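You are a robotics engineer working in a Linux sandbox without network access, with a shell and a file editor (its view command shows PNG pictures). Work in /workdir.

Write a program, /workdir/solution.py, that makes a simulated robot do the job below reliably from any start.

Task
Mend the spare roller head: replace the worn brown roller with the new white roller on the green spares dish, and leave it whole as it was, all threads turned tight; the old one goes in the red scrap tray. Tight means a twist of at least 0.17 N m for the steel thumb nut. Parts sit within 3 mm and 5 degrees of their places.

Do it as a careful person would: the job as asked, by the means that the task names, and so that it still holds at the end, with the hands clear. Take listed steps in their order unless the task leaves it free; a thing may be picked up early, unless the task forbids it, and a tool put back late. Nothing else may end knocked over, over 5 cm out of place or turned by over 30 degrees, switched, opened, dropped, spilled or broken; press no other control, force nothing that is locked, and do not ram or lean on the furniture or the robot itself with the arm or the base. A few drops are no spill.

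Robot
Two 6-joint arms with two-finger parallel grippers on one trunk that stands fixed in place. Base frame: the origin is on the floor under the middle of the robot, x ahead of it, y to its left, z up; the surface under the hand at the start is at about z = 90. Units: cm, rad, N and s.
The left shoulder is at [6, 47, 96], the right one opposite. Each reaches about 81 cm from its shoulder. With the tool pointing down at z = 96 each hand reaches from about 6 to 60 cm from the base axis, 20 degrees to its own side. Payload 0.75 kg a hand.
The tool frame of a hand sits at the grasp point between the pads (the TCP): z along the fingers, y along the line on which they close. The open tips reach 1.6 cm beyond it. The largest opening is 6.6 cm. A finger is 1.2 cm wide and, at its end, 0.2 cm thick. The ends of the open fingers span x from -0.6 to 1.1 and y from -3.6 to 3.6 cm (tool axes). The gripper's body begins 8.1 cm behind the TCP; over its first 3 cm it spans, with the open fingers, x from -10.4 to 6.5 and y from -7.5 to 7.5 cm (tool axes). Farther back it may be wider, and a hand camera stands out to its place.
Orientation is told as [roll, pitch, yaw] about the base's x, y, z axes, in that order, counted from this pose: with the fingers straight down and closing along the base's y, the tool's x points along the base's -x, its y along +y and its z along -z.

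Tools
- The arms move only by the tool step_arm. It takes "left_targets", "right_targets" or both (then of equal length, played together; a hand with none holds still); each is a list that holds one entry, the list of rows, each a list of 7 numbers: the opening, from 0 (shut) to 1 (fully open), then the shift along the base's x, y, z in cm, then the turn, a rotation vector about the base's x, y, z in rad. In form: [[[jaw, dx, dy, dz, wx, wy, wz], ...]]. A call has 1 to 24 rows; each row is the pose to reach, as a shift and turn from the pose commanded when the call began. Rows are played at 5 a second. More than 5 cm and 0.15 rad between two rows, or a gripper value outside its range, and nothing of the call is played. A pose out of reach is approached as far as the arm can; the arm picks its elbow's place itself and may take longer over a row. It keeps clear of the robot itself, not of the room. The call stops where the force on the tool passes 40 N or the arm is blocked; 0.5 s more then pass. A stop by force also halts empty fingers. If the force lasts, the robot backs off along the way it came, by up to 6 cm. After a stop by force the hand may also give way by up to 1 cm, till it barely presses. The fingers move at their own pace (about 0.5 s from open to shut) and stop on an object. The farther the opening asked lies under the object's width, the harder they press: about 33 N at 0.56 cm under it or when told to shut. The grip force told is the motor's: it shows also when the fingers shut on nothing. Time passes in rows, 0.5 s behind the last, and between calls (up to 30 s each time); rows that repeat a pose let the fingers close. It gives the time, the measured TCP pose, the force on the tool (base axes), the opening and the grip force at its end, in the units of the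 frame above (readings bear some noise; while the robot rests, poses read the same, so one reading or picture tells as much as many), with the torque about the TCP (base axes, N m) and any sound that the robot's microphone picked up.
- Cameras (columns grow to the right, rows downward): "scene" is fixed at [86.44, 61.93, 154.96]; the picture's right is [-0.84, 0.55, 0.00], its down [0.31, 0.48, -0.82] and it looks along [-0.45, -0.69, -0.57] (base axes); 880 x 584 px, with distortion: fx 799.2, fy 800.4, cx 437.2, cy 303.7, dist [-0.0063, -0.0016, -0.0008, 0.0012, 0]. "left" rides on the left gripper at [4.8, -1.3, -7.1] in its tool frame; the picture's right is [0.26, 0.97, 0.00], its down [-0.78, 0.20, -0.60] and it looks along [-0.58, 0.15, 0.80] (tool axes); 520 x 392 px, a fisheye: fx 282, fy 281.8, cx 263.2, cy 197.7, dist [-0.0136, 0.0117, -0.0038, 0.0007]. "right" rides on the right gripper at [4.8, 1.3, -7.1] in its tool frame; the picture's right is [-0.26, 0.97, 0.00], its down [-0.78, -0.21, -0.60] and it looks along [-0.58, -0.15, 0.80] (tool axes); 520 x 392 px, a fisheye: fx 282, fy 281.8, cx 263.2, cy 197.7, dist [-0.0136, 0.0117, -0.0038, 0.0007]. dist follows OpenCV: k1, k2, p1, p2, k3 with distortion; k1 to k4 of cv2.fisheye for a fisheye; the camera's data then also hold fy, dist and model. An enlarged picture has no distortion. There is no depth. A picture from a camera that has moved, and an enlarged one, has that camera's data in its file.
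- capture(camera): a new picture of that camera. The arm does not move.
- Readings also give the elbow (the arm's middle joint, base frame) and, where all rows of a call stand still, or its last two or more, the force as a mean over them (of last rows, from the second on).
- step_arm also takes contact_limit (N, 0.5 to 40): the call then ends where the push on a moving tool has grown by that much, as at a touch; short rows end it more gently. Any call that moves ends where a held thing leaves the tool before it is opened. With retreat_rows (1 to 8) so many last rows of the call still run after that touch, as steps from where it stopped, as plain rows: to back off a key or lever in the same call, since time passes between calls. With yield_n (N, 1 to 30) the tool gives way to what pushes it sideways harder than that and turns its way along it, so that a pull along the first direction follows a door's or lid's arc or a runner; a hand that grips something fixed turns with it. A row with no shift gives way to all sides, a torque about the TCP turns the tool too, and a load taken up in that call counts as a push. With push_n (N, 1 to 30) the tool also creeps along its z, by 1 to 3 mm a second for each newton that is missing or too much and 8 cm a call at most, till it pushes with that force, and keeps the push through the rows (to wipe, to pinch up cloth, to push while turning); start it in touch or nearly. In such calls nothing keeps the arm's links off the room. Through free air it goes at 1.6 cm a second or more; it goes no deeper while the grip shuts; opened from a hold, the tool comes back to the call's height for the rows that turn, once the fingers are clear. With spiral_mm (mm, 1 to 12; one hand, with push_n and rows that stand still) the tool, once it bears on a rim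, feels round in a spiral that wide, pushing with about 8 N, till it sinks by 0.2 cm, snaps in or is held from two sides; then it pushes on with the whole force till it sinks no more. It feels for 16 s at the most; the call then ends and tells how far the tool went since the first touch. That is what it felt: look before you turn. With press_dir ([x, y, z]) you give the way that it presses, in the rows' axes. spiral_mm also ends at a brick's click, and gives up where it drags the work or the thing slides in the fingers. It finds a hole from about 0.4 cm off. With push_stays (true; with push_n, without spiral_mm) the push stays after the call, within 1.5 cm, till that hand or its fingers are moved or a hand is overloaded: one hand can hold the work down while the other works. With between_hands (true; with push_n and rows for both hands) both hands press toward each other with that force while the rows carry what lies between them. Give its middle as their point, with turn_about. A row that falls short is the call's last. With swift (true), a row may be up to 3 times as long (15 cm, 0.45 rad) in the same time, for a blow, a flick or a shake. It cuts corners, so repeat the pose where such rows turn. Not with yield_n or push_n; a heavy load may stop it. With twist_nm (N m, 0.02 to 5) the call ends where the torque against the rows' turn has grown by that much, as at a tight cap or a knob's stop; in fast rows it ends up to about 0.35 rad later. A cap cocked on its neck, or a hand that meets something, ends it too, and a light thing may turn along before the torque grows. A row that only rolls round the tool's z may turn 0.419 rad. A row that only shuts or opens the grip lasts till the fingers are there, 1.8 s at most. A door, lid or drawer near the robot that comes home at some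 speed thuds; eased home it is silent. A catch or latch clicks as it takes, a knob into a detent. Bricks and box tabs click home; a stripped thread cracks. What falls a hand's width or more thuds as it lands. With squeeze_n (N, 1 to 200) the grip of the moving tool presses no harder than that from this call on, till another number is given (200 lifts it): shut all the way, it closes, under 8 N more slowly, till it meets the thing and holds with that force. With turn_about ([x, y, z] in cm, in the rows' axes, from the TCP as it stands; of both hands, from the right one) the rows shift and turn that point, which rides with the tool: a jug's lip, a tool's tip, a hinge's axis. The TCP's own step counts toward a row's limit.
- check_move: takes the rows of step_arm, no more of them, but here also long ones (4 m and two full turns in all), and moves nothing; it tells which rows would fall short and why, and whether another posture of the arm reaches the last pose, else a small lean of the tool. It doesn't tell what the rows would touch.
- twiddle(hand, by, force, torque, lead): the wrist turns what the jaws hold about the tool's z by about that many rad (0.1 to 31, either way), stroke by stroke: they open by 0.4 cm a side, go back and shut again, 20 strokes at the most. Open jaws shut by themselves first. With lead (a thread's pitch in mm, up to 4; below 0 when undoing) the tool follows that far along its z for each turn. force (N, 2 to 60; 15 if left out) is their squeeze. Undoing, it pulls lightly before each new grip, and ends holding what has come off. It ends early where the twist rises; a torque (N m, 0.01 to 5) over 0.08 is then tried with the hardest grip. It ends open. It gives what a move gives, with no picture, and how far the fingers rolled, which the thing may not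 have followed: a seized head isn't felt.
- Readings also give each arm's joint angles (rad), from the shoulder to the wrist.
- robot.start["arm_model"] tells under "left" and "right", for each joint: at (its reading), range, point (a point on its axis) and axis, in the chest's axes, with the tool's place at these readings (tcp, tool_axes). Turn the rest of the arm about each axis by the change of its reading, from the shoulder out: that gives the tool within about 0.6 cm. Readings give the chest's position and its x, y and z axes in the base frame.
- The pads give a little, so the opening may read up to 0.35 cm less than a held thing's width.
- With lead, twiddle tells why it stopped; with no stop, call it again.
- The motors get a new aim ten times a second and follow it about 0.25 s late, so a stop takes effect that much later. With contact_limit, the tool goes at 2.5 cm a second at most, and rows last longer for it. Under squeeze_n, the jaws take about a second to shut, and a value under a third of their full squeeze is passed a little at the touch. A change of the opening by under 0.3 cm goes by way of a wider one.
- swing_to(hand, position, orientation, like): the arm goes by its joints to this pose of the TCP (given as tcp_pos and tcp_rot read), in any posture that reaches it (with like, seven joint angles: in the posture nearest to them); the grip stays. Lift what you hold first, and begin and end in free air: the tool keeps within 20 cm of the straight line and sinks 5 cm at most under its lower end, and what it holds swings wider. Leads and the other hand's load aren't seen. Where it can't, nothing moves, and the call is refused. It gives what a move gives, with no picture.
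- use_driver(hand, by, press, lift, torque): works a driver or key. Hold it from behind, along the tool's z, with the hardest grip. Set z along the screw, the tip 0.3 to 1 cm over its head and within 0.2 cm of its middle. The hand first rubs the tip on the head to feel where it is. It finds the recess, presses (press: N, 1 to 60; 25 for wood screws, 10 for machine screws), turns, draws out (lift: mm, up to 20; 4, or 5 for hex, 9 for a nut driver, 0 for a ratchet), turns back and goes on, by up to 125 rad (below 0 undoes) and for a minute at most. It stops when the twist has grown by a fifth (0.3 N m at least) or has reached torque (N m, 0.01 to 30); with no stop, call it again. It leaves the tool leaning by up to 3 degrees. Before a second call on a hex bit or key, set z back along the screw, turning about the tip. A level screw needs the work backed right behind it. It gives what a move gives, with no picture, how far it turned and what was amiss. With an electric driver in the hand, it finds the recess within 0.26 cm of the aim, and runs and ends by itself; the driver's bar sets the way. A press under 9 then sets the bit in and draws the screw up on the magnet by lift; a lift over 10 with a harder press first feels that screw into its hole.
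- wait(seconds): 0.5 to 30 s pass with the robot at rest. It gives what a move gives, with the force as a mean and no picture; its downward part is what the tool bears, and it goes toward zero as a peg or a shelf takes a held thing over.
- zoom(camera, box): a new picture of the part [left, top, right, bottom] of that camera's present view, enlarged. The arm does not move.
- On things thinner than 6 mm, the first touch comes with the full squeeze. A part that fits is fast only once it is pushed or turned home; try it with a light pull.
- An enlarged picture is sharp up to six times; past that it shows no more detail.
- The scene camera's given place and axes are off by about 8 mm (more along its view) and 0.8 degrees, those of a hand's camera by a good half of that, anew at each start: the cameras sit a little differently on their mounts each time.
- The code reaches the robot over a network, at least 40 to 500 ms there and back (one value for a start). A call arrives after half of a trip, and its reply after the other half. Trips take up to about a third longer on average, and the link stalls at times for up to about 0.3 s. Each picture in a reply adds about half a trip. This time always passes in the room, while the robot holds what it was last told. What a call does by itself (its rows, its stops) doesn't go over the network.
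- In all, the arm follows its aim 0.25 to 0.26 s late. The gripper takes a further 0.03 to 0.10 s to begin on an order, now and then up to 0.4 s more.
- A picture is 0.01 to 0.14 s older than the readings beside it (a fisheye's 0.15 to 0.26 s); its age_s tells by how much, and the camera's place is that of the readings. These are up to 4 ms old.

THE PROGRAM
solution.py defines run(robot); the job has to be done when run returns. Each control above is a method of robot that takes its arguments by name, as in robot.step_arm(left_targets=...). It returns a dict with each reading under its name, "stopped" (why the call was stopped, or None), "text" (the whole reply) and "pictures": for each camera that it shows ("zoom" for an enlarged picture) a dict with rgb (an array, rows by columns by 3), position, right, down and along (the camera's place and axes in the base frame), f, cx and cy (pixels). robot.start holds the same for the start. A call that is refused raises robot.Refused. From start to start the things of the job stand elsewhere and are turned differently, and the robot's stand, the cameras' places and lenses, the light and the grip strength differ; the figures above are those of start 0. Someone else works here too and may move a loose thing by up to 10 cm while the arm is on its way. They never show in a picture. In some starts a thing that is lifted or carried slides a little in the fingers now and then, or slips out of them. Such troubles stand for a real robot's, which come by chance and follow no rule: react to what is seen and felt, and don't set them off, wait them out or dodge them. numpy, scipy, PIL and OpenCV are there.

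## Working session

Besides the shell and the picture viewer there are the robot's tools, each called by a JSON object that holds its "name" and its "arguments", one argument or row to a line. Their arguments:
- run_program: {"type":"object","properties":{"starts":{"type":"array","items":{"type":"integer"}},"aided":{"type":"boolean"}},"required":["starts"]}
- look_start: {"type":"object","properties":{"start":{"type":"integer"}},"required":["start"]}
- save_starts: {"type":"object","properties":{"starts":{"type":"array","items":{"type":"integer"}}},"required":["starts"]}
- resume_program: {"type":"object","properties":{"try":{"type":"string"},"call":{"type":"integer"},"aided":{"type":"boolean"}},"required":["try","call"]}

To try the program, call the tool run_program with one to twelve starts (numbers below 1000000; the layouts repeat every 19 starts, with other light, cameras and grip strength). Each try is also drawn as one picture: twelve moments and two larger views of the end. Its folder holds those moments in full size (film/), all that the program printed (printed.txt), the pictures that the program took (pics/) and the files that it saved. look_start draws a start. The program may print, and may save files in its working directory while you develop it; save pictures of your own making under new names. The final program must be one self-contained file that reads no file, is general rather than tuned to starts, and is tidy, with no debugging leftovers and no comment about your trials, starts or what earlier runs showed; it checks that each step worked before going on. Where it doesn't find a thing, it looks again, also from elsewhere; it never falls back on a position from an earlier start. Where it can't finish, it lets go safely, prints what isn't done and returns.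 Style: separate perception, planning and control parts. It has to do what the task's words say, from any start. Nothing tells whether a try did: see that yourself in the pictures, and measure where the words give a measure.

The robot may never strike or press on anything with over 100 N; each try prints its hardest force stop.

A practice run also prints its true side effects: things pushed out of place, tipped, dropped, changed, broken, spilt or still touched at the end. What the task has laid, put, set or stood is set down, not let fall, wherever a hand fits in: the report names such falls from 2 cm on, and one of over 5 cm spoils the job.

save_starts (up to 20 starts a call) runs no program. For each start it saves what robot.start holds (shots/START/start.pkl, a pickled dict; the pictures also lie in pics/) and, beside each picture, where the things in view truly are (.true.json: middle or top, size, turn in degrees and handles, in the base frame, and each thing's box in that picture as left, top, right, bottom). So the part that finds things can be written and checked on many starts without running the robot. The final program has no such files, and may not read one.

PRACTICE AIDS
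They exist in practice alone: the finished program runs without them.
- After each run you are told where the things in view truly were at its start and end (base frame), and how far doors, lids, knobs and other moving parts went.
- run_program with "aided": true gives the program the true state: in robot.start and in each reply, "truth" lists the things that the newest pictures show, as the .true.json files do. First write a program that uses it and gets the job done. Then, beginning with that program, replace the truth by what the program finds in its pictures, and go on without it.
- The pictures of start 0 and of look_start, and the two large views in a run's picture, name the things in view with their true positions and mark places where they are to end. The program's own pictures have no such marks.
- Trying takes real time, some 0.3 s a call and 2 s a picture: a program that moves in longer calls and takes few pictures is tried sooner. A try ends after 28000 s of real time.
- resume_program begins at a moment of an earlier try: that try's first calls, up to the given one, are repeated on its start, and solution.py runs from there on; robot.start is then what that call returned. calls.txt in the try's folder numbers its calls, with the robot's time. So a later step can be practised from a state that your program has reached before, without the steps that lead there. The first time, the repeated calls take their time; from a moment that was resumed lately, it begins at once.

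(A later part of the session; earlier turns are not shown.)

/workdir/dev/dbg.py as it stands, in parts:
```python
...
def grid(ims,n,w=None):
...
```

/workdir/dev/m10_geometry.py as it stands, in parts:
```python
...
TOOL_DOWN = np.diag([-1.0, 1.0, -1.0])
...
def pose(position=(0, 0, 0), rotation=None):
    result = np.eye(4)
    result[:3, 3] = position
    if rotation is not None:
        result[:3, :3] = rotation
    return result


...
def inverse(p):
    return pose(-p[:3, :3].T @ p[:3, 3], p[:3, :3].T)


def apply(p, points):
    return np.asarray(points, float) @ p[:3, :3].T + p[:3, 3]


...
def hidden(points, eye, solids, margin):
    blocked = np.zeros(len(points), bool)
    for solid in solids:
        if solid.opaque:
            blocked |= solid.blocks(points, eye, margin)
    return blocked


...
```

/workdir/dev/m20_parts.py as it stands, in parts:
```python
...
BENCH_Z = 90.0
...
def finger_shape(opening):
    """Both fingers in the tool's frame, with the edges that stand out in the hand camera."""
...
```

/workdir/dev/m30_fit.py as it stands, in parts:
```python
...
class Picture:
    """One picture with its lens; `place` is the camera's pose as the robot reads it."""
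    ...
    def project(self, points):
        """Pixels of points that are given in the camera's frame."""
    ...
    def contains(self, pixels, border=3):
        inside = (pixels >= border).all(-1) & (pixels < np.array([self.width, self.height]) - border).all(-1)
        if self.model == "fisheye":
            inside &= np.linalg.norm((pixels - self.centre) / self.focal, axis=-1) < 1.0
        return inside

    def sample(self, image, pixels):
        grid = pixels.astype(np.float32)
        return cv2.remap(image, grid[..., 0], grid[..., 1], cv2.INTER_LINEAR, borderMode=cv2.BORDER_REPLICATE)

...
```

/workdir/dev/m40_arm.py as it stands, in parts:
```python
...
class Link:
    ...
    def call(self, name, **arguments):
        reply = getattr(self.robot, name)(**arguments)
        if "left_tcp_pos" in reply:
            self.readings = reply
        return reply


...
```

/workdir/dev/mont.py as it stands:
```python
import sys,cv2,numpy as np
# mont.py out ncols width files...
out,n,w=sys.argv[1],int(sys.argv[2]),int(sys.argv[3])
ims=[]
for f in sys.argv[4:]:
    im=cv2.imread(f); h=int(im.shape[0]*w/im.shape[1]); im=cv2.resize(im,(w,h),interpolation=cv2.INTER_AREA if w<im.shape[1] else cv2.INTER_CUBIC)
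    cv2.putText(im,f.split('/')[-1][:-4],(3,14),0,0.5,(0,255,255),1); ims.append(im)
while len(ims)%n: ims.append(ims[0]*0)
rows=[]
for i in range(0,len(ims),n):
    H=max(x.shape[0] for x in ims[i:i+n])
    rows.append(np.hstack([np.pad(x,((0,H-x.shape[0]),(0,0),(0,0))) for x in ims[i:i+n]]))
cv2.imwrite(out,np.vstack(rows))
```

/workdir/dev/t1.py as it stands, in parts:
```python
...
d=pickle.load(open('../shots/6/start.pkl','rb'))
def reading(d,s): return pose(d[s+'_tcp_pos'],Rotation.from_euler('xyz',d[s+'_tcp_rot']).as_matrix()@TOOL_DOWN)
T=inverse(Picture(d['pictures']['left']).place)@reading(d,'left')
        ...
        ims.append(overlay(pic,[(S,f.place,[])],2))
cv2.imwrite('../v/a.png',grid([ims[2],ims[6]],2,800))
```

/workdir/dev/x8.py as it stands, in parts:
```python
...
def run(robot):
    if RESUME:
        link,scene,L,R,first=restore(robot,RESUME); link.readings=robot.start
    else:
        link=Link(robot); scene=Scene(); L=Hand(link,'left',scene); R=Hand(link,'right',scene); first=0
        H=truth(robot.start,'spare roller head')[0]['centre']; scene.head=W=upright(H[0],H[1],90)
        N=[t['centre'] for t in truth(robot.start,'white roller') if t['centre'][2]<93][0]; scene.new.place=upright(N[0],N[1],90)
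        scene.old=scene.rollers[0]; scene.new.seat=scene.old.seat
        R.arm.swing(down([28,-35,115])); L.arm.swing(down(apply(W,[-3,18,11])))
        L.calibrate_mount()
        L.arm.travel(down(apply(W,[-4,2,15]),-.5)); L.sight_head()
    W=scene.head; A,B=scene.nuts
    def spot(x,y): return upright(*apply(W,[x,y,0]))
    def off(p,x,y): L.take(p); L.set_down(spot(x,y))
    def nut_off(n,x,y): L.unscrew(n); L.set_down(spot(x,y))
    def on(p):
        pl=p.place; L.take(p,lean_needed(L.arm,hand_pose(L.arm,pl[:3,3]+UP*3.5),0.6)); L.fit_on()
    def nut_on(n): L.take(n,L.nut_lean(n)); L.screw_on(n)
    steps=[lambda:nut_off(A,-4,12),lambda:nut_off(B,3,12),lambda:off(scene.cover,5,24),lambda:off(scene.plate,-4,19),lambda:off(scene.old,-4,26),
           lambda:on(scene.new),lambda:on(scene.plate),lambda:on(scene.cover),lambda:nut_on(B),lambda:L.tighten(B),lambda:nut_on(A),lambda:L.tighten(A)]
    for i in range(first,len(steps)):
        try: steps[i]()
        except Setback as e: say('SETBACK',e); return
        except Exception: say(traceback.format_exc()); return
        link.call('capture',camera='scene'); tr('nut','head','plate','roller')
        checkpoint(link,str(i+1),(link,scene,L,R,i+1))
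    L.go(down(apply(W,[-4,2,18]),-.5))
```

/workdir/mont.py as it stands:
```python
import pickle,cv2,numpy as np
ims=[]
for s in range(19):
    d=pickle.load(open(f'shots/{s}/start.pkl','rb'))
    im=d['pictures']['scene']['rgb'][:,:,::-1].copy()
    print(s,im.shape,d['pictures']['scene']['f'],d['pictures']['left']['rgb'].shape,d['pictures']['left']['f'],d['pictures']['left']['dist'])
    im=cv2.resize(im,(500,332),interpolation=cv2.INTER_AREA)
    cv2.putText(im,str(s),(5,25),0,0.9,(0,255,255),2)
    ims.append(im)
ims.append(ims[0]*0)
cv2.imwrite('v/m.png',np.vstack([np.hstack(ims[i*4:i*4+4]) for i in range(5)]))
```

```bash
cd /workdir; for s in 0 5; do echo "== $s"; grep -v -E "^   (truth)|^      s " runs/021_start$s/log.txt | tail -n 14 | cut -c1-190; done; for s in 6 13 10; do echo "== $s"; grep -v -E "^      s " runs/021_start$s/log.txt | awk '/CHECKPOINT 8 /{f=1} f' | sed -e "s/'nut', //g" | cut -c1-150 | grep -v "truth.*roller"; done
```

```text
== 0
   gripped rotor plate 1.43 32.7
   lifted [ 0.001 -0.057  1.374] of 1.2999999999999972 [-2.   1.3 -1.6] 1.43
   load rotor plate sup 0.68 374 [-0.045  0.047 -0.016  0.003  0.004  0.007] 1.43
   went 0.25559554870051215
CHECKPOINT 4 call 99 t 212.7 real 337
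   head sup 0.71 [ 0.02  -0.05   0.044] [0.513 0.041 0.193]
   settle 0.1665742210557073
   gripped roller 1.48 33.0
   lifted [-0.034  0.023  1.115] of 3.5 [-1.1 -1.1 -2.3] 1.48
   lifted [-0.061  0.047  2.286] of 3.5 [ 0.5 -1.1 -2.7] 1.48
   lifted [ 0.006 -0.016  3.324] of 3.5 [ 1.   0.3 -2.7] 1.48
   load roller sup 0.67 114 [ 0.137 -0.026 -0.122 -0.006 -0.015 -0.   ] 1.48
   SOUND ['heard: thud']
SETBACK the left arm was stopped in row 1 (left hand): the held thing left the tool; the commanded pose is now the measured one
== 5
   part rotor plate sup 0.82 496 [ 0.016 -0.015  0.046 -0.003  0.002  0.001]
   settle 0.17088326233070192
   gripped rotor plate 1.43 32.0
   lifted [ 0.138 -0.07   1.312] of 1.0 [ 0.3  0.8 -2.2] 1.43
   load rotor plate sup 0.79 340 [0.026 0.125 0.057 0.002 0.002 0.007] 1.43
   load rotor plate sup 0.66 339 [ 0.001  0.002 -0.012  0.005 -0.001  0.005] 1.43
   head sup 0.69 [ 0.071  0.014 -0.062] [ 0.097  0.039 -0.181]
   hover [ 0.003  0.017  0.366  0.005 -0.002 -0.003] felt [ 0.059 -0.043 -0.497  0.009  0.014 -0.003]
   gap 0.003277911893772689 [-1.9  1.2  1.3]
   went 0.009883171535577162
   gap -0.006605259641804473
CHECKPOINT 7 call 169 t 333.7 real 490
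   part cover sup 0.39 896 [-0.032  0.04  -0.327 -0.007  0.001  0.002]
SETBACK the cover is not where it was
== 6
CHECKPOINT 8 call 192 t 335.2 real 517
   part thumb nut sup 0.65 195 [-0.006  0.053  0.028 -0.001  0.     0.   ]
   settle 0.15114758705711087
   gripped thumb nut 2.36 32.9
   lifted [ 0.092 -0.034  1.501] of 1.0 [ 1.6 -1.2 -2.5] 2.36
   load thumb nut sup 0.51 162 [-0.044  0.041  0.035 -0.022  0.008 -0.   ] 2.36
   load thumb nut sup 0.63 161 [ 0.043 -0.031 -0.097 -0.005  0.018 -0.   ] 2.36
   head sup 0.47 [ 0.027 -0.029  0.045] [ 0.03  -0.218 -0.137]
   hover [ 0.132 -0.217 -0.079 -0.008  0.001  0.041] felt [ 0.064 -0.032 -0.532  0.002  0.009  0.045]
   went 0.00014574137404110843 7.867964502474976
   stroke [ 0.195 -0.14  -0.123] 2.39 [ 1.  -1.   4.6] [-0.19 -0.09  0.06] -2.78 None
   truth#215 [([39.1, 21.9, 90.8], -24.0, 0), ([42.7, 4.8, 98.8], -164.0, 0)]
   stroke [ 0.122 -0.141 -0.443] 2.41 [-5.   6.5  0.4] [-0.1   0.01  0.09] -2.79 None
   truth#221 [([39.1, 21.9, 90.8], -24.0, 0), ([42.7, 4.8, 98.7], -114.0, 0)]
   stroke [ 0.174 -0.044 -0.422] 2.38 [-0.5  2.1  0.2] [-0.15  0.01  0.06] -2.78 None
   truth#227 [([39.1, 21.9, 90.8], -24.0, 0), ([42.7, 4.8, 98.6], -74.0, 0)]
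   stroke [-0.231 -0.036 -0.026] 2.42 [ 5.7 -7.   6.2] [ 0.17  0.09 -0.07] 1.60 stopped in row 6 (left hand): the torque grew by the amount asked; the
CHECKPOINT 9 call 233 t 407.7 real 625
   head sup 0.40 [0.112 0.079 0.03 ] [-0.105  0.428  0.255]
   settle 0.23352860054114766
   tighten 0.27 -0.786 None [0.04 0.11 0.09] 32.8
   head sup 0.42 [ 0.032 -0.039  0.039] [-0.098  0.327 -0.027]
   settle 0.05872804139655154
   tighten 0.27 -0.782 None [0.02 0.25 0.06] 32.6
   head sup 0.41 [0.048 0.041 0.025] [-0.257  0.136  0.101]
   settle 0.0761958370311146
   tighten 0.2 -0.787 None [-0.18 -0.14  0.09] 33.1
   head sup 0.43 [-0.018  0.06  -0.032] [-0.103  0.192 -0.292]
   settle 0.13457676453159176
   tighten 0.2 -0.785 None [-0.1   0.06  0.07] 33.1
SETBACK a thumb nut does not get tight
== 13
CHECKPOINT 8 call 183 t 426.9 real 599
   part thumb nut sup 0.66 195 [-0.002 -0.098 -0.026 -0.    -0.002  0.   ]
   settle 0.1017499389660067
   gripped thumb nut 2.38 33.3
   lifted [ 0.059 -0.089  1.281] of 1.0 [ 1.5  0.1 -2.7] 2.38
   load thumb nut sup 0.49 163 [ 0.062  0.063 -0.009 -0.009 -0.008 -0.   ] 2.38
   load thumb nut sup 0.59 165 [ 0.008  0.     0.008 -0.001 -0.005 -0.   ] 2.38
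   head sup 0.48 [-0.043 -0.058 -0.193] [ 0.071 -0.754 -0.076]
   hover [-0.058  0.002  0.214  0.007 -0.002  0.036] felt [-0.036  0.009 -0.452  0.016  0.006  0.042]
   went 6.59677301797501e-05 7.947912959390322
   stroke [ 0.081 -0.022 -0.068] 2.42 [-0.6  2.1 -1.2] [0.06 0.01 0.12] -2.79 None
   truth#203 [([34.0, 22.1, 90.8], -17.0, 0), ([37.9, 4.8, 98.8], 179.0, 0)]
   stroke [-0.224 -0.058  0.001] 2.38 [-4.9  5.  -6.3] [-0.17 -0.03  0.04] -2.77 None
   truth#206 [([34.0, 22.1, 90.8], -17.0, 0), ([37.8, 4.8, 98.7], -142.0, 0)]
   stroke [-0.119 -0.049 -0.016] 2.4 [-2.4  1.8 -4.4] [-0.15  0.01  0.06] -2.78 None
   truth#209 [([34.0, 22.1, 90.8], -17.0, 0), ([37.7, 4.8, 98.6], -107.0, 0)]
   stroke [-0.076 -0.032  0.015] 2.44 [-1.   1.4 -0.9] [-0.11 -0.02  0.07] -2.79 None
   truth#212 [([34.0, 22.1, 90.8], -17.0, 0), ([37.8, 4.8, 98.5], -68.0, 0)]
   stroke [-0.222 -0.005 -0.167] 2.4 [ 0.8 -2.5  0.5] [-0.12  0.2   0.05] -2.79 None
   truth#216 [([34.0, 22.1, 90.8], -17.0, 0), ([37.6, 4.9, 98.4], -21.0, 0)]
   stroke [-0.176 -0.006 -0.01 ] 2.44 [ 0.1  1.6 -0.1] [-0.07  0.08  0.11] -2.79 None
   truth#219 [([34.0, 22.1, 90.8], -17.0, 0), ([37.6, 4.8, 98.4], 19.0, 0)]
   stroke [-0.164 -0.099  0.   ] 2.42 [ 1.5 -3.5  0.6] [-0.07  0.11  0.07] -2.79 None
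   truth#222 [([34.0, 22.1, 90.8], -17.0, 0), ([37.6, 4.8, 98.3], 61.0, 0)]
   stroke [-0.088 -0.032  0.008] 2.39 [ 0.1 -0.6  1.2] [ 0.02 -0.11 -0.1 ] 2.50 stopped in row 5 (left hand): the torque grew by the amount asked; the
CHECKPOINT 9 call 227 t 548.5 real 861
   head sup 0.48 [ 0.211 -0.027  0.065] [ 0.171 -0.213  1.288]
   settle 0.08135571535600268
   tighten 0.27 -0.782 None [ 0.08 -0.29  0.12] 32.7
   head sup 0.49 [0.006 0.009 0.022] [ 0.031 -0.119  0.127]
   settle 0.03279266543928791
   tighten 0.27 -0.771 None [ 0.13 -0.04  0.4 ] 33.4
   head sup 0.49 [-0.053 -0.035 -0.023] [ 0.161 -0.213 -0.175]
   settle 0.09970817620081641
   tighten 0.2 -0.774 None [-0.08 -0.04  0.41] 32.8
   head sup 0.50 [-0.02   0.026  0.012] [-0.05  -0.097 -0.013]
   settle 0.11177946148218024
   tighten 0.2 -0.772 None [ 0.06 -0.08  0.44] 32.8
SETBACK a thumb nut does not get tight
== 10
CHECKPOINT 8 call 191 t 337.2 real 532
   part thumb nut sup 0.61 194 [-0.111 -0.022 -0.015 -0.002 -0.001  0.   ]
   settle 0.06418527904580526
   gripped thumb nut 2.36 33.3
   lifted [-0.09   0.111  1.01 ] of 1.0 [-0.7  0.9 -2.8] 2.36
   load thumb nut sup 0.52 160 [-0.076  0.031  0.046 -0.003  0.004 -0.   ] 2.36
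   load thumb nut sup 0.61 158 [ 0.032 -0.048 -0.054 -0.018 -0.005 -0.   ] 2.36
   head sup 0.50 [ 0.005  0.071 -0.066] [0.216 0.079 0.39 ]
   hover [ 0.056  0.06   0.775 -0.004 -0.008 -0.005] felt [-0.142  0.308 -0.548  0.032  0.015 -0.008]
   went -0.035276254563243015 7.8872671844312805
   stroke [ 0.142 -0.122 -0.081] 2.36 [0.7 0.3 2.6] [-0.15 -0.1   0.06] -2.79 None
   truth#215 [([29.0, 17.0, 90.8], -19.0, 0), ([28.8, 0.7, 98.8], -24.0, 0)]
   stroke [-0.493 -0.141 -0.153] 0.0 [-3.2  9.3 -3.2] [-0.09 -0.01  0.04] -2.74 None
Traceback (most recent call last):
  File "solution.py", line 1197, in run
    try: steps[i]()
         ~~~~~~~~^^
  File "solution.py", line 1195, in <lambda>
    lambda:on(scene.new),lambda:on(scene.plate),lambda:on(scene.cover),lambda:nut_on(B),lambda:L.tighten(B),lambda:nut_on(A),lambda:L.tighten(A)]
                                                                              ~~~~~~^^^
  File "solution.py", line 1193, in nut_on
    def nut_on(n): L.take(n,L.nut_lean(n)); L.screw_on(n)
                                            ~~~~~~~~~~^^^
  File "solution.py", line 1118, in screw_on
    self.wind_back(self.nut_pose(nut, height), WRIST_RANGE)
    ~~~~~~~~~~~~~~^^^^^^^^^^^^^^^^^^^^^^^^^^^^^^^^^^^^^^^^^
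  File "solution.py", line 1081, in wind_back
    arm.move(aims, [arm.jaw] + [3.6] * (len(aims) - 1))
    ~~~~~~~~^^^^^^^^^^^^^^^^^^^^^^^^^^^^^^^^^^^^^^^^^^^
  File "solution.py", line 672, in move
    stopped = self.send(aims, jaws, **options)
  File "solution.py", line 664, in send
    stopped = self.link.call("step_arm", **{f"{self.side}_targets": [rows]}, **options)["stopped"]
              ~~~~~~~~~~~~~~^^^^^^^^^^^^^^^^^^^^^^^^^^^^^^^^^^^^^^^^^^^^^^^^^^^^^^^^^^^
  File "solution.py", line 1151, in _counted
    r=_call(self,name,**a)
  File "solution.py", line 558, in call
    reply = getattr(self.robot, name)(**arguments)
Refused: row 3 steps farther than a row can; nothing moved
```

```bash
cd /workdir; grep -v -E "^   (truth)" runs/021_start10/log.txt | awk '/CHECKPOINT 8 /{f=1} f' | head -30 | cut -c1-170; echo; tail -n 8 runs/021_start0/calls.txt | cut -c1-250; echo; grep -E "^      s " runs/021_start4/log.txt | sed -n '20,60p' | cut -c1-150
```

```text
CHECKPOINT 8 call 191 t 337.2 real 532
   part thumb nut sup 0.61 194 [-0.111 -0.022 -0.015 -0.002 -0.001  0.   ]
      s [-0.316 -0.16  -0.579] [ 0.196  0.191 -0.649] j2 1.57 [-16.348  -6.839] [8.368 8.202]
      s [-0.106  0.054 -0.177] [ 0.417 -0.855  0.067] j2 1.57 [-16.656  -6.839] [8.366 8.202]
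      s [-0.068 -0.148 -0.112] [ 0.286 -0.361 -0.521] j2 1.62 [-14.496  -6.654] [8.368 8.203]
      s [ 0.017  0.006 -0.062] [ 0.526 -0.377  0.086] j2 1.62 [-14.496  -6.654] [8.368 8.203]
   settle 0.06418527904580526
   gripped thumb nut 2.36 33.3
   lifted [-0.09   0.111  1.01 ] of 1.0 [-0.7  0.9 -2.8] 2.36
   load thumb nut sup 0.52 160 [-0.076  0.031  0.046 -0.003  0.004 -0.   ] 2.36
   load thumb nut sup 0.61 158 [ 0.032 -0.048 -0.054 -0.018 -0.005 -0.   ] 2.36
   head sup 0.50 [ 0.005  0.071 -0.066] [0.216 0.079 0.39 ]
      s [ 0.105 -0.031 -0.59 ] [ 1.718  0.762 -0.29 ] j2 0.47 [ -7.361 -24.833] [8.37  8.825]
      s [-0.103  0.097  0.179] [-0.034  0.146 -0.007] j2 0.27 [-25.725   4.117] [8.37  8.712]
      s [ 0.001 -0.069 -0.689] [0.452 0.369 0.228] j2 0.23 [-25.725   4.117] [8.37  8.712]
      s [-0.052 -0.064  1.389] [-1.675 -0.593 -0.138] j2 0.26 [-49.633   4.117] [8.371 8.712]
      s [-0.029 -0.124 -1.001] [0.503 0.645 0.213] j2 0.24 [-59.562  60.75 ] [9.296 8.712]
      s [-0.059 -0.058 -0.475] [ 0.242  0.463 -0.074] j2 0.26 [-38.418  33.157] [9.296 8.712]
   hover [ 0.056  0.06   0.775 -0.004 -0.008 -0.005] felt [-0.142  0.308 -0.548  0.032  0.015 -0.008]
   went -0.035276254563243015 7.8872671844312805
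   stroke [ 0.142 -0.122 -0.081] 2.36 [0.7 0.3 2.6] [-0.15 -0.1   0.06] -2.79 None
      s [-2.179 -1.64  -0.007] [-1.122  1.673  0.012] j2 0.68 [-38.418  33.157] [9.296 8.712]
      s [-2.196 -1.621  0.013] [-0.894  1.188 -2.468] j2 0.68 [-25.107   3.485] [9.296 8.731]
      s [-2.021 -0.885 -0.068] [ 0.242  0.922 -2.   ] j2 0.64 [-23.666   3.01 ] [9.349 8.731]
      s [ 4.158  2.191 -0.133] [ 1.28  -1.361  4.584] j2 0.64 [-23.666   3.01 ] [9.349 8.731]
   stroke [-0.493 -0.141 -0.153] 0.0 [-3.2  9.3 -3.2] [-0.09 -0.01  0.04] -2.74 None
Traceback (most recent call last):
  File "solution.py", line 1197, in run
    try: steps[i]()
         ~~~~~~~~^^

102 217.9 s step_arm
103 218.9 s step_arm
104 220.9 s step_arm
105 222.3 s step_arm
106 223.7 s step_arm
107 223.8 s zoom
108 227.5 s step_arm
109 228.3 s step_arm

      s [-0.021  0.046 -0.204] [-0.232  0.601  0.253] j2 0.54 [-26.086  -4.831] [ 8.117 10.351]
      s [-0.006  0.009 -0.203] [-0.295  0.56  -0.018] j2 0.54 [-26.086  -4.831] [ 8.117 10.351]
      s [0.006 0.136 0.191] [-0.151  0.368  0.237] j2 0.56 [-26.086  -4.831] [ 8.117 10.351]
      s [ 0.151 -0.086  0.225] [-0.798 -0.045  0.013] j2 0.56 [-26.086  -4.831] [ 8.117 10.351]
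      s [-0.069  0.077 -0.011] [-1.597 -0.357 -0.067] j2 0.56 [-26.086  -4.831] [ 8.117 10.351]
      s [ 0.13  -0.258 -0.03 ] [ 0.168 -1.003  0.116] j2 0.68 [-26.086  -4.831] [ 8.117 10.351]
      s [ 0.008 -0.093 -0.157] [ 0.765 -0.665  0.057] j2 0.67 [-26.086  -4.831] [ 8.117 10.351]
      s [0.278 0.17  0.262] [ 0.974 -0.631  0.14 ] j2 0.69 [-26.086  -4.831] [ 8.117 10.351]
      s [0.068 0.034 0.317] [0.483 0.032 0.362] j2 0.69 [-26.086  -4.831] [ 8.117 10.351]
      s [ 0.009 -0.011  0.216] [ 0.864  0.365 -0.019] j2 0.71 [-26.086  -5.645] [ 8.117 10.351]
      s [ 0.163  0.102 -0.037] [ 0.635 -0.856  0.136] j2 0.65 [-26.086  -5.645] [ 8.117 10.351]
      s [ 0.246 -0.179  0.13 ] [ 0.39  -0.893  0.121] j2 0.67 [-26.086  -5.645] [ 8.117 10.351]
      s [ 0.043 -0.107  0.303] [ 0.589 -0.536  0.168] j2 0.68 [-26.086  -5.645] [ 8.117 10.351]
      s [ 0.123 -0.133  0.272] [ 0.483 -0.768 -0.155] j2 0.68 [-26.086  -5.645] [ 8.117 10.351]
      s [ 0.064 -0.001  0.235] [ 0.823 -0.503  0.071] j2 0.68 [-26.086  -5.645] [ 8.117 10.351]
      s [ 0.124 -0.036 -0.067] [ 1.242 -0.176  0.116] j2 0.69 [-26.086  -5.645] [ 8.117 10.351]
      s [ 0.049 -0.047 -0.033] [1.235 0.191 0.077] j2 0.69 [-26.086  -5.645] [ 8.117 10.351]
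      s [ 0.214  0.011 -0.367] [2.055 0.76  0.079] j2 0.64 [-26.086  -5.645] [ 8.117 10.351]
      s [ 0.016 -0.121 -0.329] [0.186 0.186 0.315] j2 0.52 [-14.38  -16.823] [ 8.155 10.822]
      s [-0.012  0.028  0.077] [ 0.09  -0.02   0.038] j2 0.52 [-18.206 -16.823] [ 8.23  10.822]
      s [ 0.301 -0.093 -0.035] [-0.27  -0.458 -0.896] j2 0.75 [-14.291 -32.86 ] [9.303 8.293]
      s [ 0.033  0.093 -0.368] [0.277 0.4   0.32 ] j2 0.74 [-14.291 -32.86 ] [9.303 8.293]
      s [-0.066  0.203  0.083] [0.279 0.254 0.02 ] j2 0.81 [-14.291 -30.557] [9.303 8.316]
      s [-0.004  0.118  0.124] [ 0.095  0.141 -0.093] j2 0.81 [-14.291 -30.557] [9.303 8.316]
      s [-0.089  0.082 -0.041] [-0.127  0.376 -0.111] j2 0.80 [-14.291 -30.557] [9.303 8.316]
      s [0.072 0.068 0.004] [-0.057  0.141  0.015] j2 0.69 [-14.199 -30.636] [9.092 7.457]
      s [0.005 0.124 0.212] [-0.084 -0.007 -0.123] j2 0.80 [-19.532 -27.511] [9.084 7.479]
      s [0.028 0.008 0.176] [-0.365 -0.064  0.192] j2 0.80 [-19.532 -27.511] [9.084 7.479]
      s [0.025 0.016 0.136] [-0.331 -0.042 -0.041] j2 0.80 [-19.532 -27.511] [9.084 7.479]
      s [0.005 0.015 0.097] [-0.33  -0.043 -0.037] j2 0.80 [-19.532 -27.511] [9.084 7.479]
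      s [0.109 0.166 0.04 ] [-0.616 -0.533 -0.197] j2 0.87 [-28.007  -5.595] [9.288 7.723]
      s [ 0.223 -0.042  0.062] [-0.133 -0.205 -0.265] j2 1.01 [-25.065 -11.985] [9.289 7.692]
      s [ 0.011 -0.107  0.116] [-0.19   0.311 -0.118] j2 1.01 [-25.065 -11.985] [9.289 7.692]
      s [ 0.014 -0.136  0.12 ] [-0.3   -0.598 -0.374] j2 0.71 [-15.47  -20.637] [9.05  7.324]
      s [ 0.    -0.052  0.647] [-0.094 -0.453 -0.355] j2 0.82 [-15.47  -26.108] [9.05  7.294]
      s [0.06  0.008 0.541] [ 0.091 -0.577  0.122] j2 0.82 [-17.52  -26.108] [9.05  7.294]
      s [0.098 0.015 0.349] [ 0.056 -0.626  0.104] j2 0.82 [-18.489 -26.108] [9.05  7.294]
      s [0.073 0.023 0.309] [ 0.155 -0.517 -0.251] j2 0.82 [-18.489 -26.108] [9.05  7.294]
      s [0.017 0.053 0.259] [ 0.282 -0.368  0.08 ] j2 0.82 [-18.489 -26.108] [9.05  7.294]
      s [0.008 0.064 0.229] [ 0.283 -0.369  0.084] j2 0.82 [-18.489 -26.108] [9.05  7.294]
      s [ 0.049  0.113 -0.971] [-0.152 -0.454 -0.338] j2 1.06 [-18.489 -13.33 ] [9.05  7.307]
```

View /workdir/runs/021_start0/film.png

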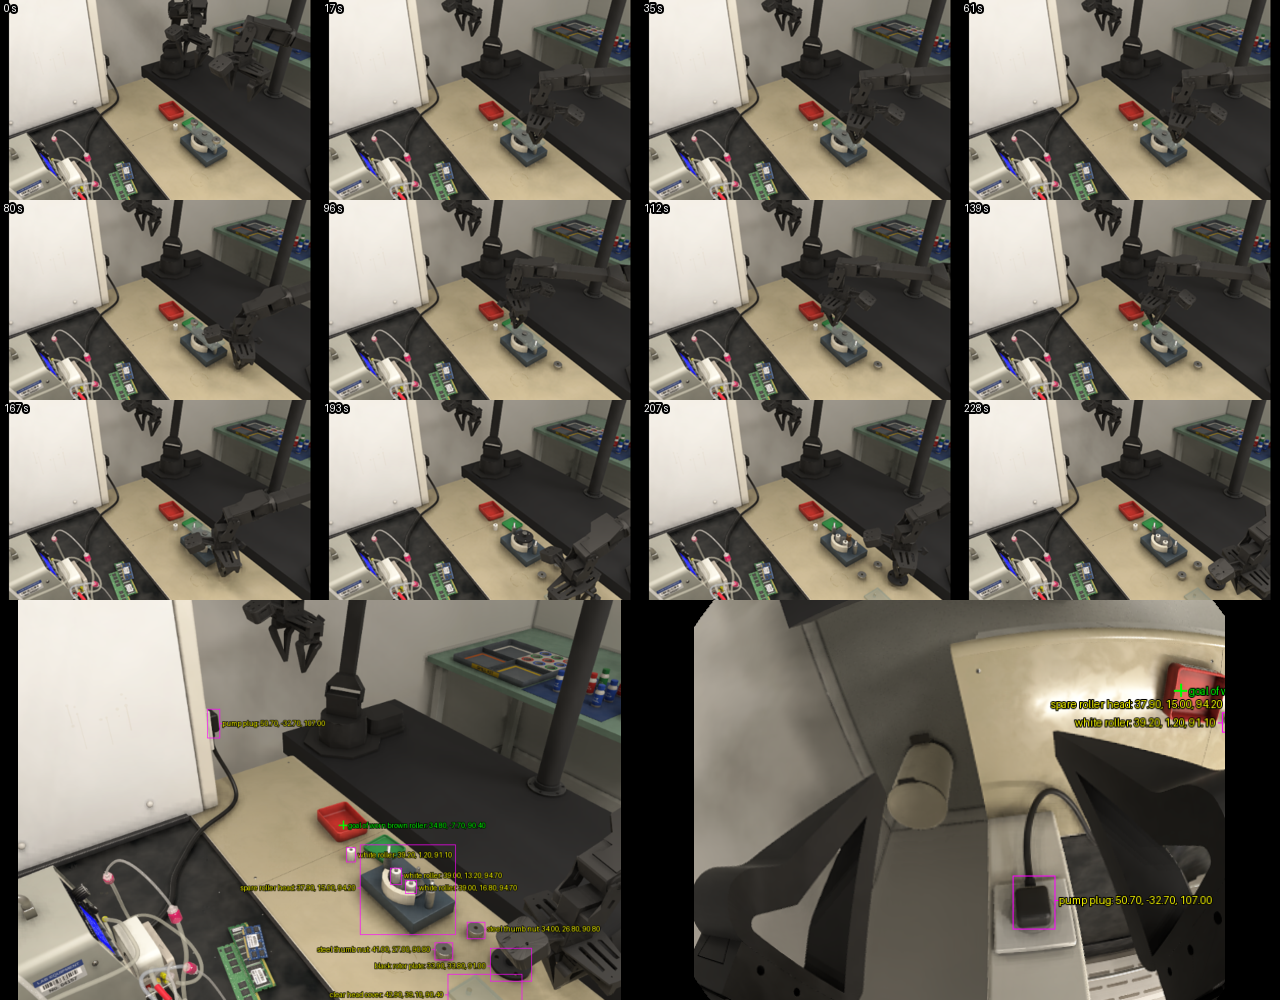

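```bash
cd /workdir
ls shots/0/pics; python3 dev/mont.py v/a.png 3 520 shots/{2,7,11}/pics/000_left.png shots/{2,7,11}/pics/000_right.png; python3 -c "
import pickle;d=pickle.load(open('shots/0/start.pkl','rb'));m=d['arm_model']['left'];print(m['range']);print(m['point']);print(m['tcp'],m['at'])"
```

```text
000_left.json
000_left.png
000_left.true.json
000_right.json
000_right.png
000_right.true.json
000_scene.json
000_scene.png
000_scene.true.json
[[-3.05433, 3.05433], [-1.81514, 1.22173], [0.0, 0.0], [0.03491, 3.10669], [-3.05433, 3.05433], [-1.8326, 2.19911], [-3.05433, 3.05433]]
[[6.0, 47.0, -4.8], [6.0, 47.0, 0.0], [6.0, 47.0, 0.0], [11.29, 40.82, 29.48], [23.95, 26.03, 34.05], [30.28, 18.63, 36.34], [30.14, 18.78, 25.86]]
[30.03, 18.91, 16.37] [0.86307, 0.0733, 0.0, 1.26711, 0.00052, 1.82038, 0.85992]
```

View /workdir/v/a.png

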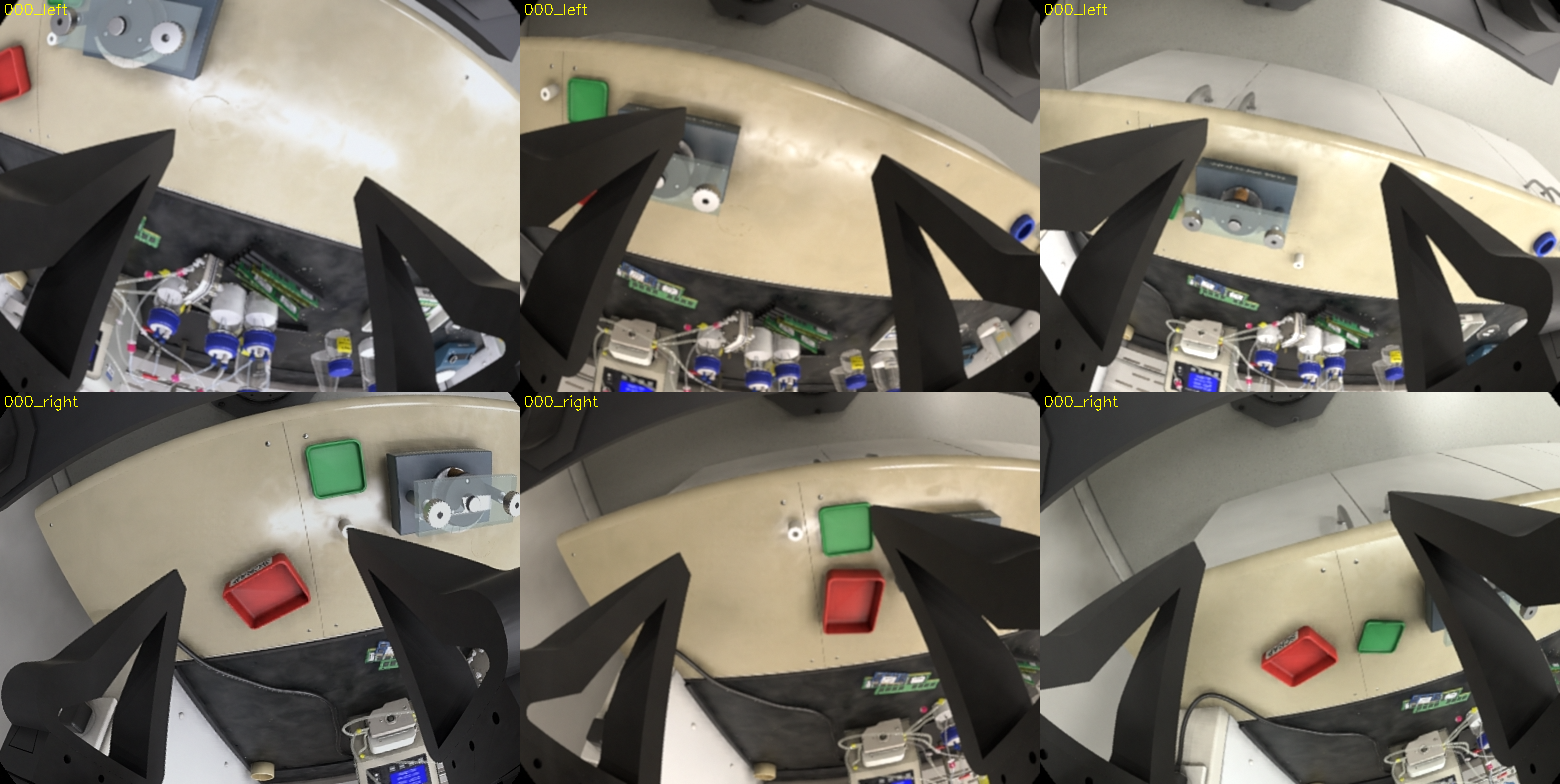

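```bash
cd /workdir/dev; cat > col.py <<'EOF'
from dbg import *
def at(pic,pts):
    c=apply(inverse(pic.place),pts); px=pic.project(c); ok=pic.contains(px)&~hidden(apply(inverse(tool),pts),apply(inverse(tool),pic.place[:3,3]),finger_shape(6.6),0.6)
    if ok.sum()<0.5*len(pts): return None
    return np.median(pic.sample(pic.rgb,px[ok][None])[0],0)
def patch(x,y,z,hx,hy): return np.array([(x+a,y+b,z) for a in np.linspace(-hx,hx,7) for b in np.linspace(-hy,hy,7)])
for s in range(19):
    d=pickle.load(open(f'../shots/{s}/start.pkl','rb'))
    T={}
    for c in('left','right','scene'):
        j=json.load(open(f'../shots/{s}/pics/000_{c}.true.json'))
        for t in (j if isinstance(j,list) else j['things']):
            if 'centre' in t: T[t['name']]=t['centre']
    H=T['spare roller head']
    for c in('left','right'):
        pic=Picture(d['pictures'][c]); tool=pose(d[c+'_tcp_pos'],Rotation.from_euler('xyz',d[c+'_tcp_rot']).as_matrix()@TOOL_DOWN)
        out=[]
        for n,p in (('blk',patch(H[0]-3.4,H[1]+(4.5 if c=='left' else -4.5),93,.6,1.5)),('bench',patch(H[0],H[1]+(18 if c=='left' else -32),90,4,4)),('hood',patch(H[0]+19,H[1]+(12 if c=='left' else -22),90,2,4))):
            v=at(pic,p); out.append('%s %-15s'%(n,None if v is None else v.astype(int)))
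        print(s,c[0],*out)
EOF
python3 col.py
```

```text
0 l blk [126 124 120]   bench None            hood [247 223 176]  
0 r blk None            bench [163 153 124]   hood [54 53 49]     
1 l blk [ 78  89 102]   bench [201 197 182]   hood [53 55 57]     
1 r blk [117 125 138]   bench [188 175 151]   hood [199 186 164]  
2 l blk None            bench [199 190 171]   hood [211 202 182]  
2 r blk [100  97  88]   bench [171 162 140]   hood [178 168 146]  
3 l blk None            bench [229 218 187]   hood [226 213 178]  
3 r blk None            bench [175 169 144]   hood [188 182 158]  
4 l blk [133 138 142]   bench None            hood [251 241 206]  
4 r blk None            bench None            hood [214 196 162]  
5 l blk [ 88  98 101]   bench [239 219 176]   hood [176 165 145]  
5 r blk None            bench None            hood None           
6 l blk [108 116 129]   bench [235 227 206]   hood [155 151 145]  
6 r blk None            bench None            hood [66 63 63]     
7 l blk [113 115 117]   bench [226 207 175]   hood [227 204 166]  
7 r blk None            bench None            hood [199 179 143]  
8 l blk [ 83  96 108]   bench [228 228 204]   hood [201 202 188]  
8 r blk None            bench None            hood [50 47 46]     
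9 l blk None            bench [241 227 202]   hood [191 182 173]  
9 r blk None            bench None            hood None           
10 l blk [133 127 110]   bench [197 190 168]   hood [195 186 163]  
10 r blk [ 95 103 111]   bench [166 158 134]   hood [174 165 143]  
11 l blk [ 86  95 102]   bench [245 231 192]   hood [239 224 186]  
11 r blk None            bench [193 183 151]   hood [198 187 153]  
12 l blk [79 88 92]      bench [211 212 201]   hood [191 189 172]  
12 r blk None            bench None            hood None           
13 l blk [121 123 130]   bench [254 238 215]   hood [253 231 195]  
13 r blk None            bench None            hood [199 181 151]  
14 l blk [58 62 60]      bench [194 190 169]   hood [184 177 151]  
14 r blk None            bench [150  74  74]   hood [172 169 145]  
15 l blk [94 92 85]      bench [198 186 162]   hood [211 198 165]  
15 r blk None            bench [196 192 176]   hood None           
16 l blk [114 127 140]   bench None            hood [64 67 68]     
16 r blk None            bench None            hood [184 186 165]  
17 l blk [78 88 95]      bench [214 201 169]   hood None           
17 r blk None            bench None            hood None           
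18 l blk None            bench [236 233 219]   hood [222 215 192]  
18 r blk None            bench None            hood None           
```

```bash
cd /workdir/dev; cat > sc1.py <<'EOF'
from dbg import *
import time
def bench_like(rgb):
    r,g,b=np.moveaxis(rgb.astype(np.float32),-1,0)
    return ((r-b>0.035*r)&(np.abs(r-g)<0.16*r)&(g>105))|(np.minimum(np.minimum(r,g),b)>205)
def grid_points(step,z=BENCH_Z):
    x,y=np.meshgrid(np.arange(15,70,step),np.arange(-50,62,step),indexing='ij'); return np.stack([x,y,np.full_like(x,z,float)],-1)
def top_view(pic,cam,pts):
    c=apply(inverse(cam),pts); px=pic.project(c)
    return pic.sample(pic.rgb,px), pic.contains(px)
ims=[]
for s in (0,2,4,8,12,14,15,18):
    d=pickle.load(open(f'../shots/{s}/start.pkl','rb'))
    for c in('left','right'):
        pic=Picture(d['pictures'][c])
        v,ok=top_view(pic,pic.place,grid_points(0.3))
        v=v*ok[...,None]; m=bench_like(v)
        ims+= [v[::-1,::-1,::-1],np.repeat(m[::-1,::-1,None],3,2).astype(np.uint8)*255]
cv2.imwrite('../v/a.png',grid(ims,4))
EOF
python3 sc1.py
```

```text
(no output)
```

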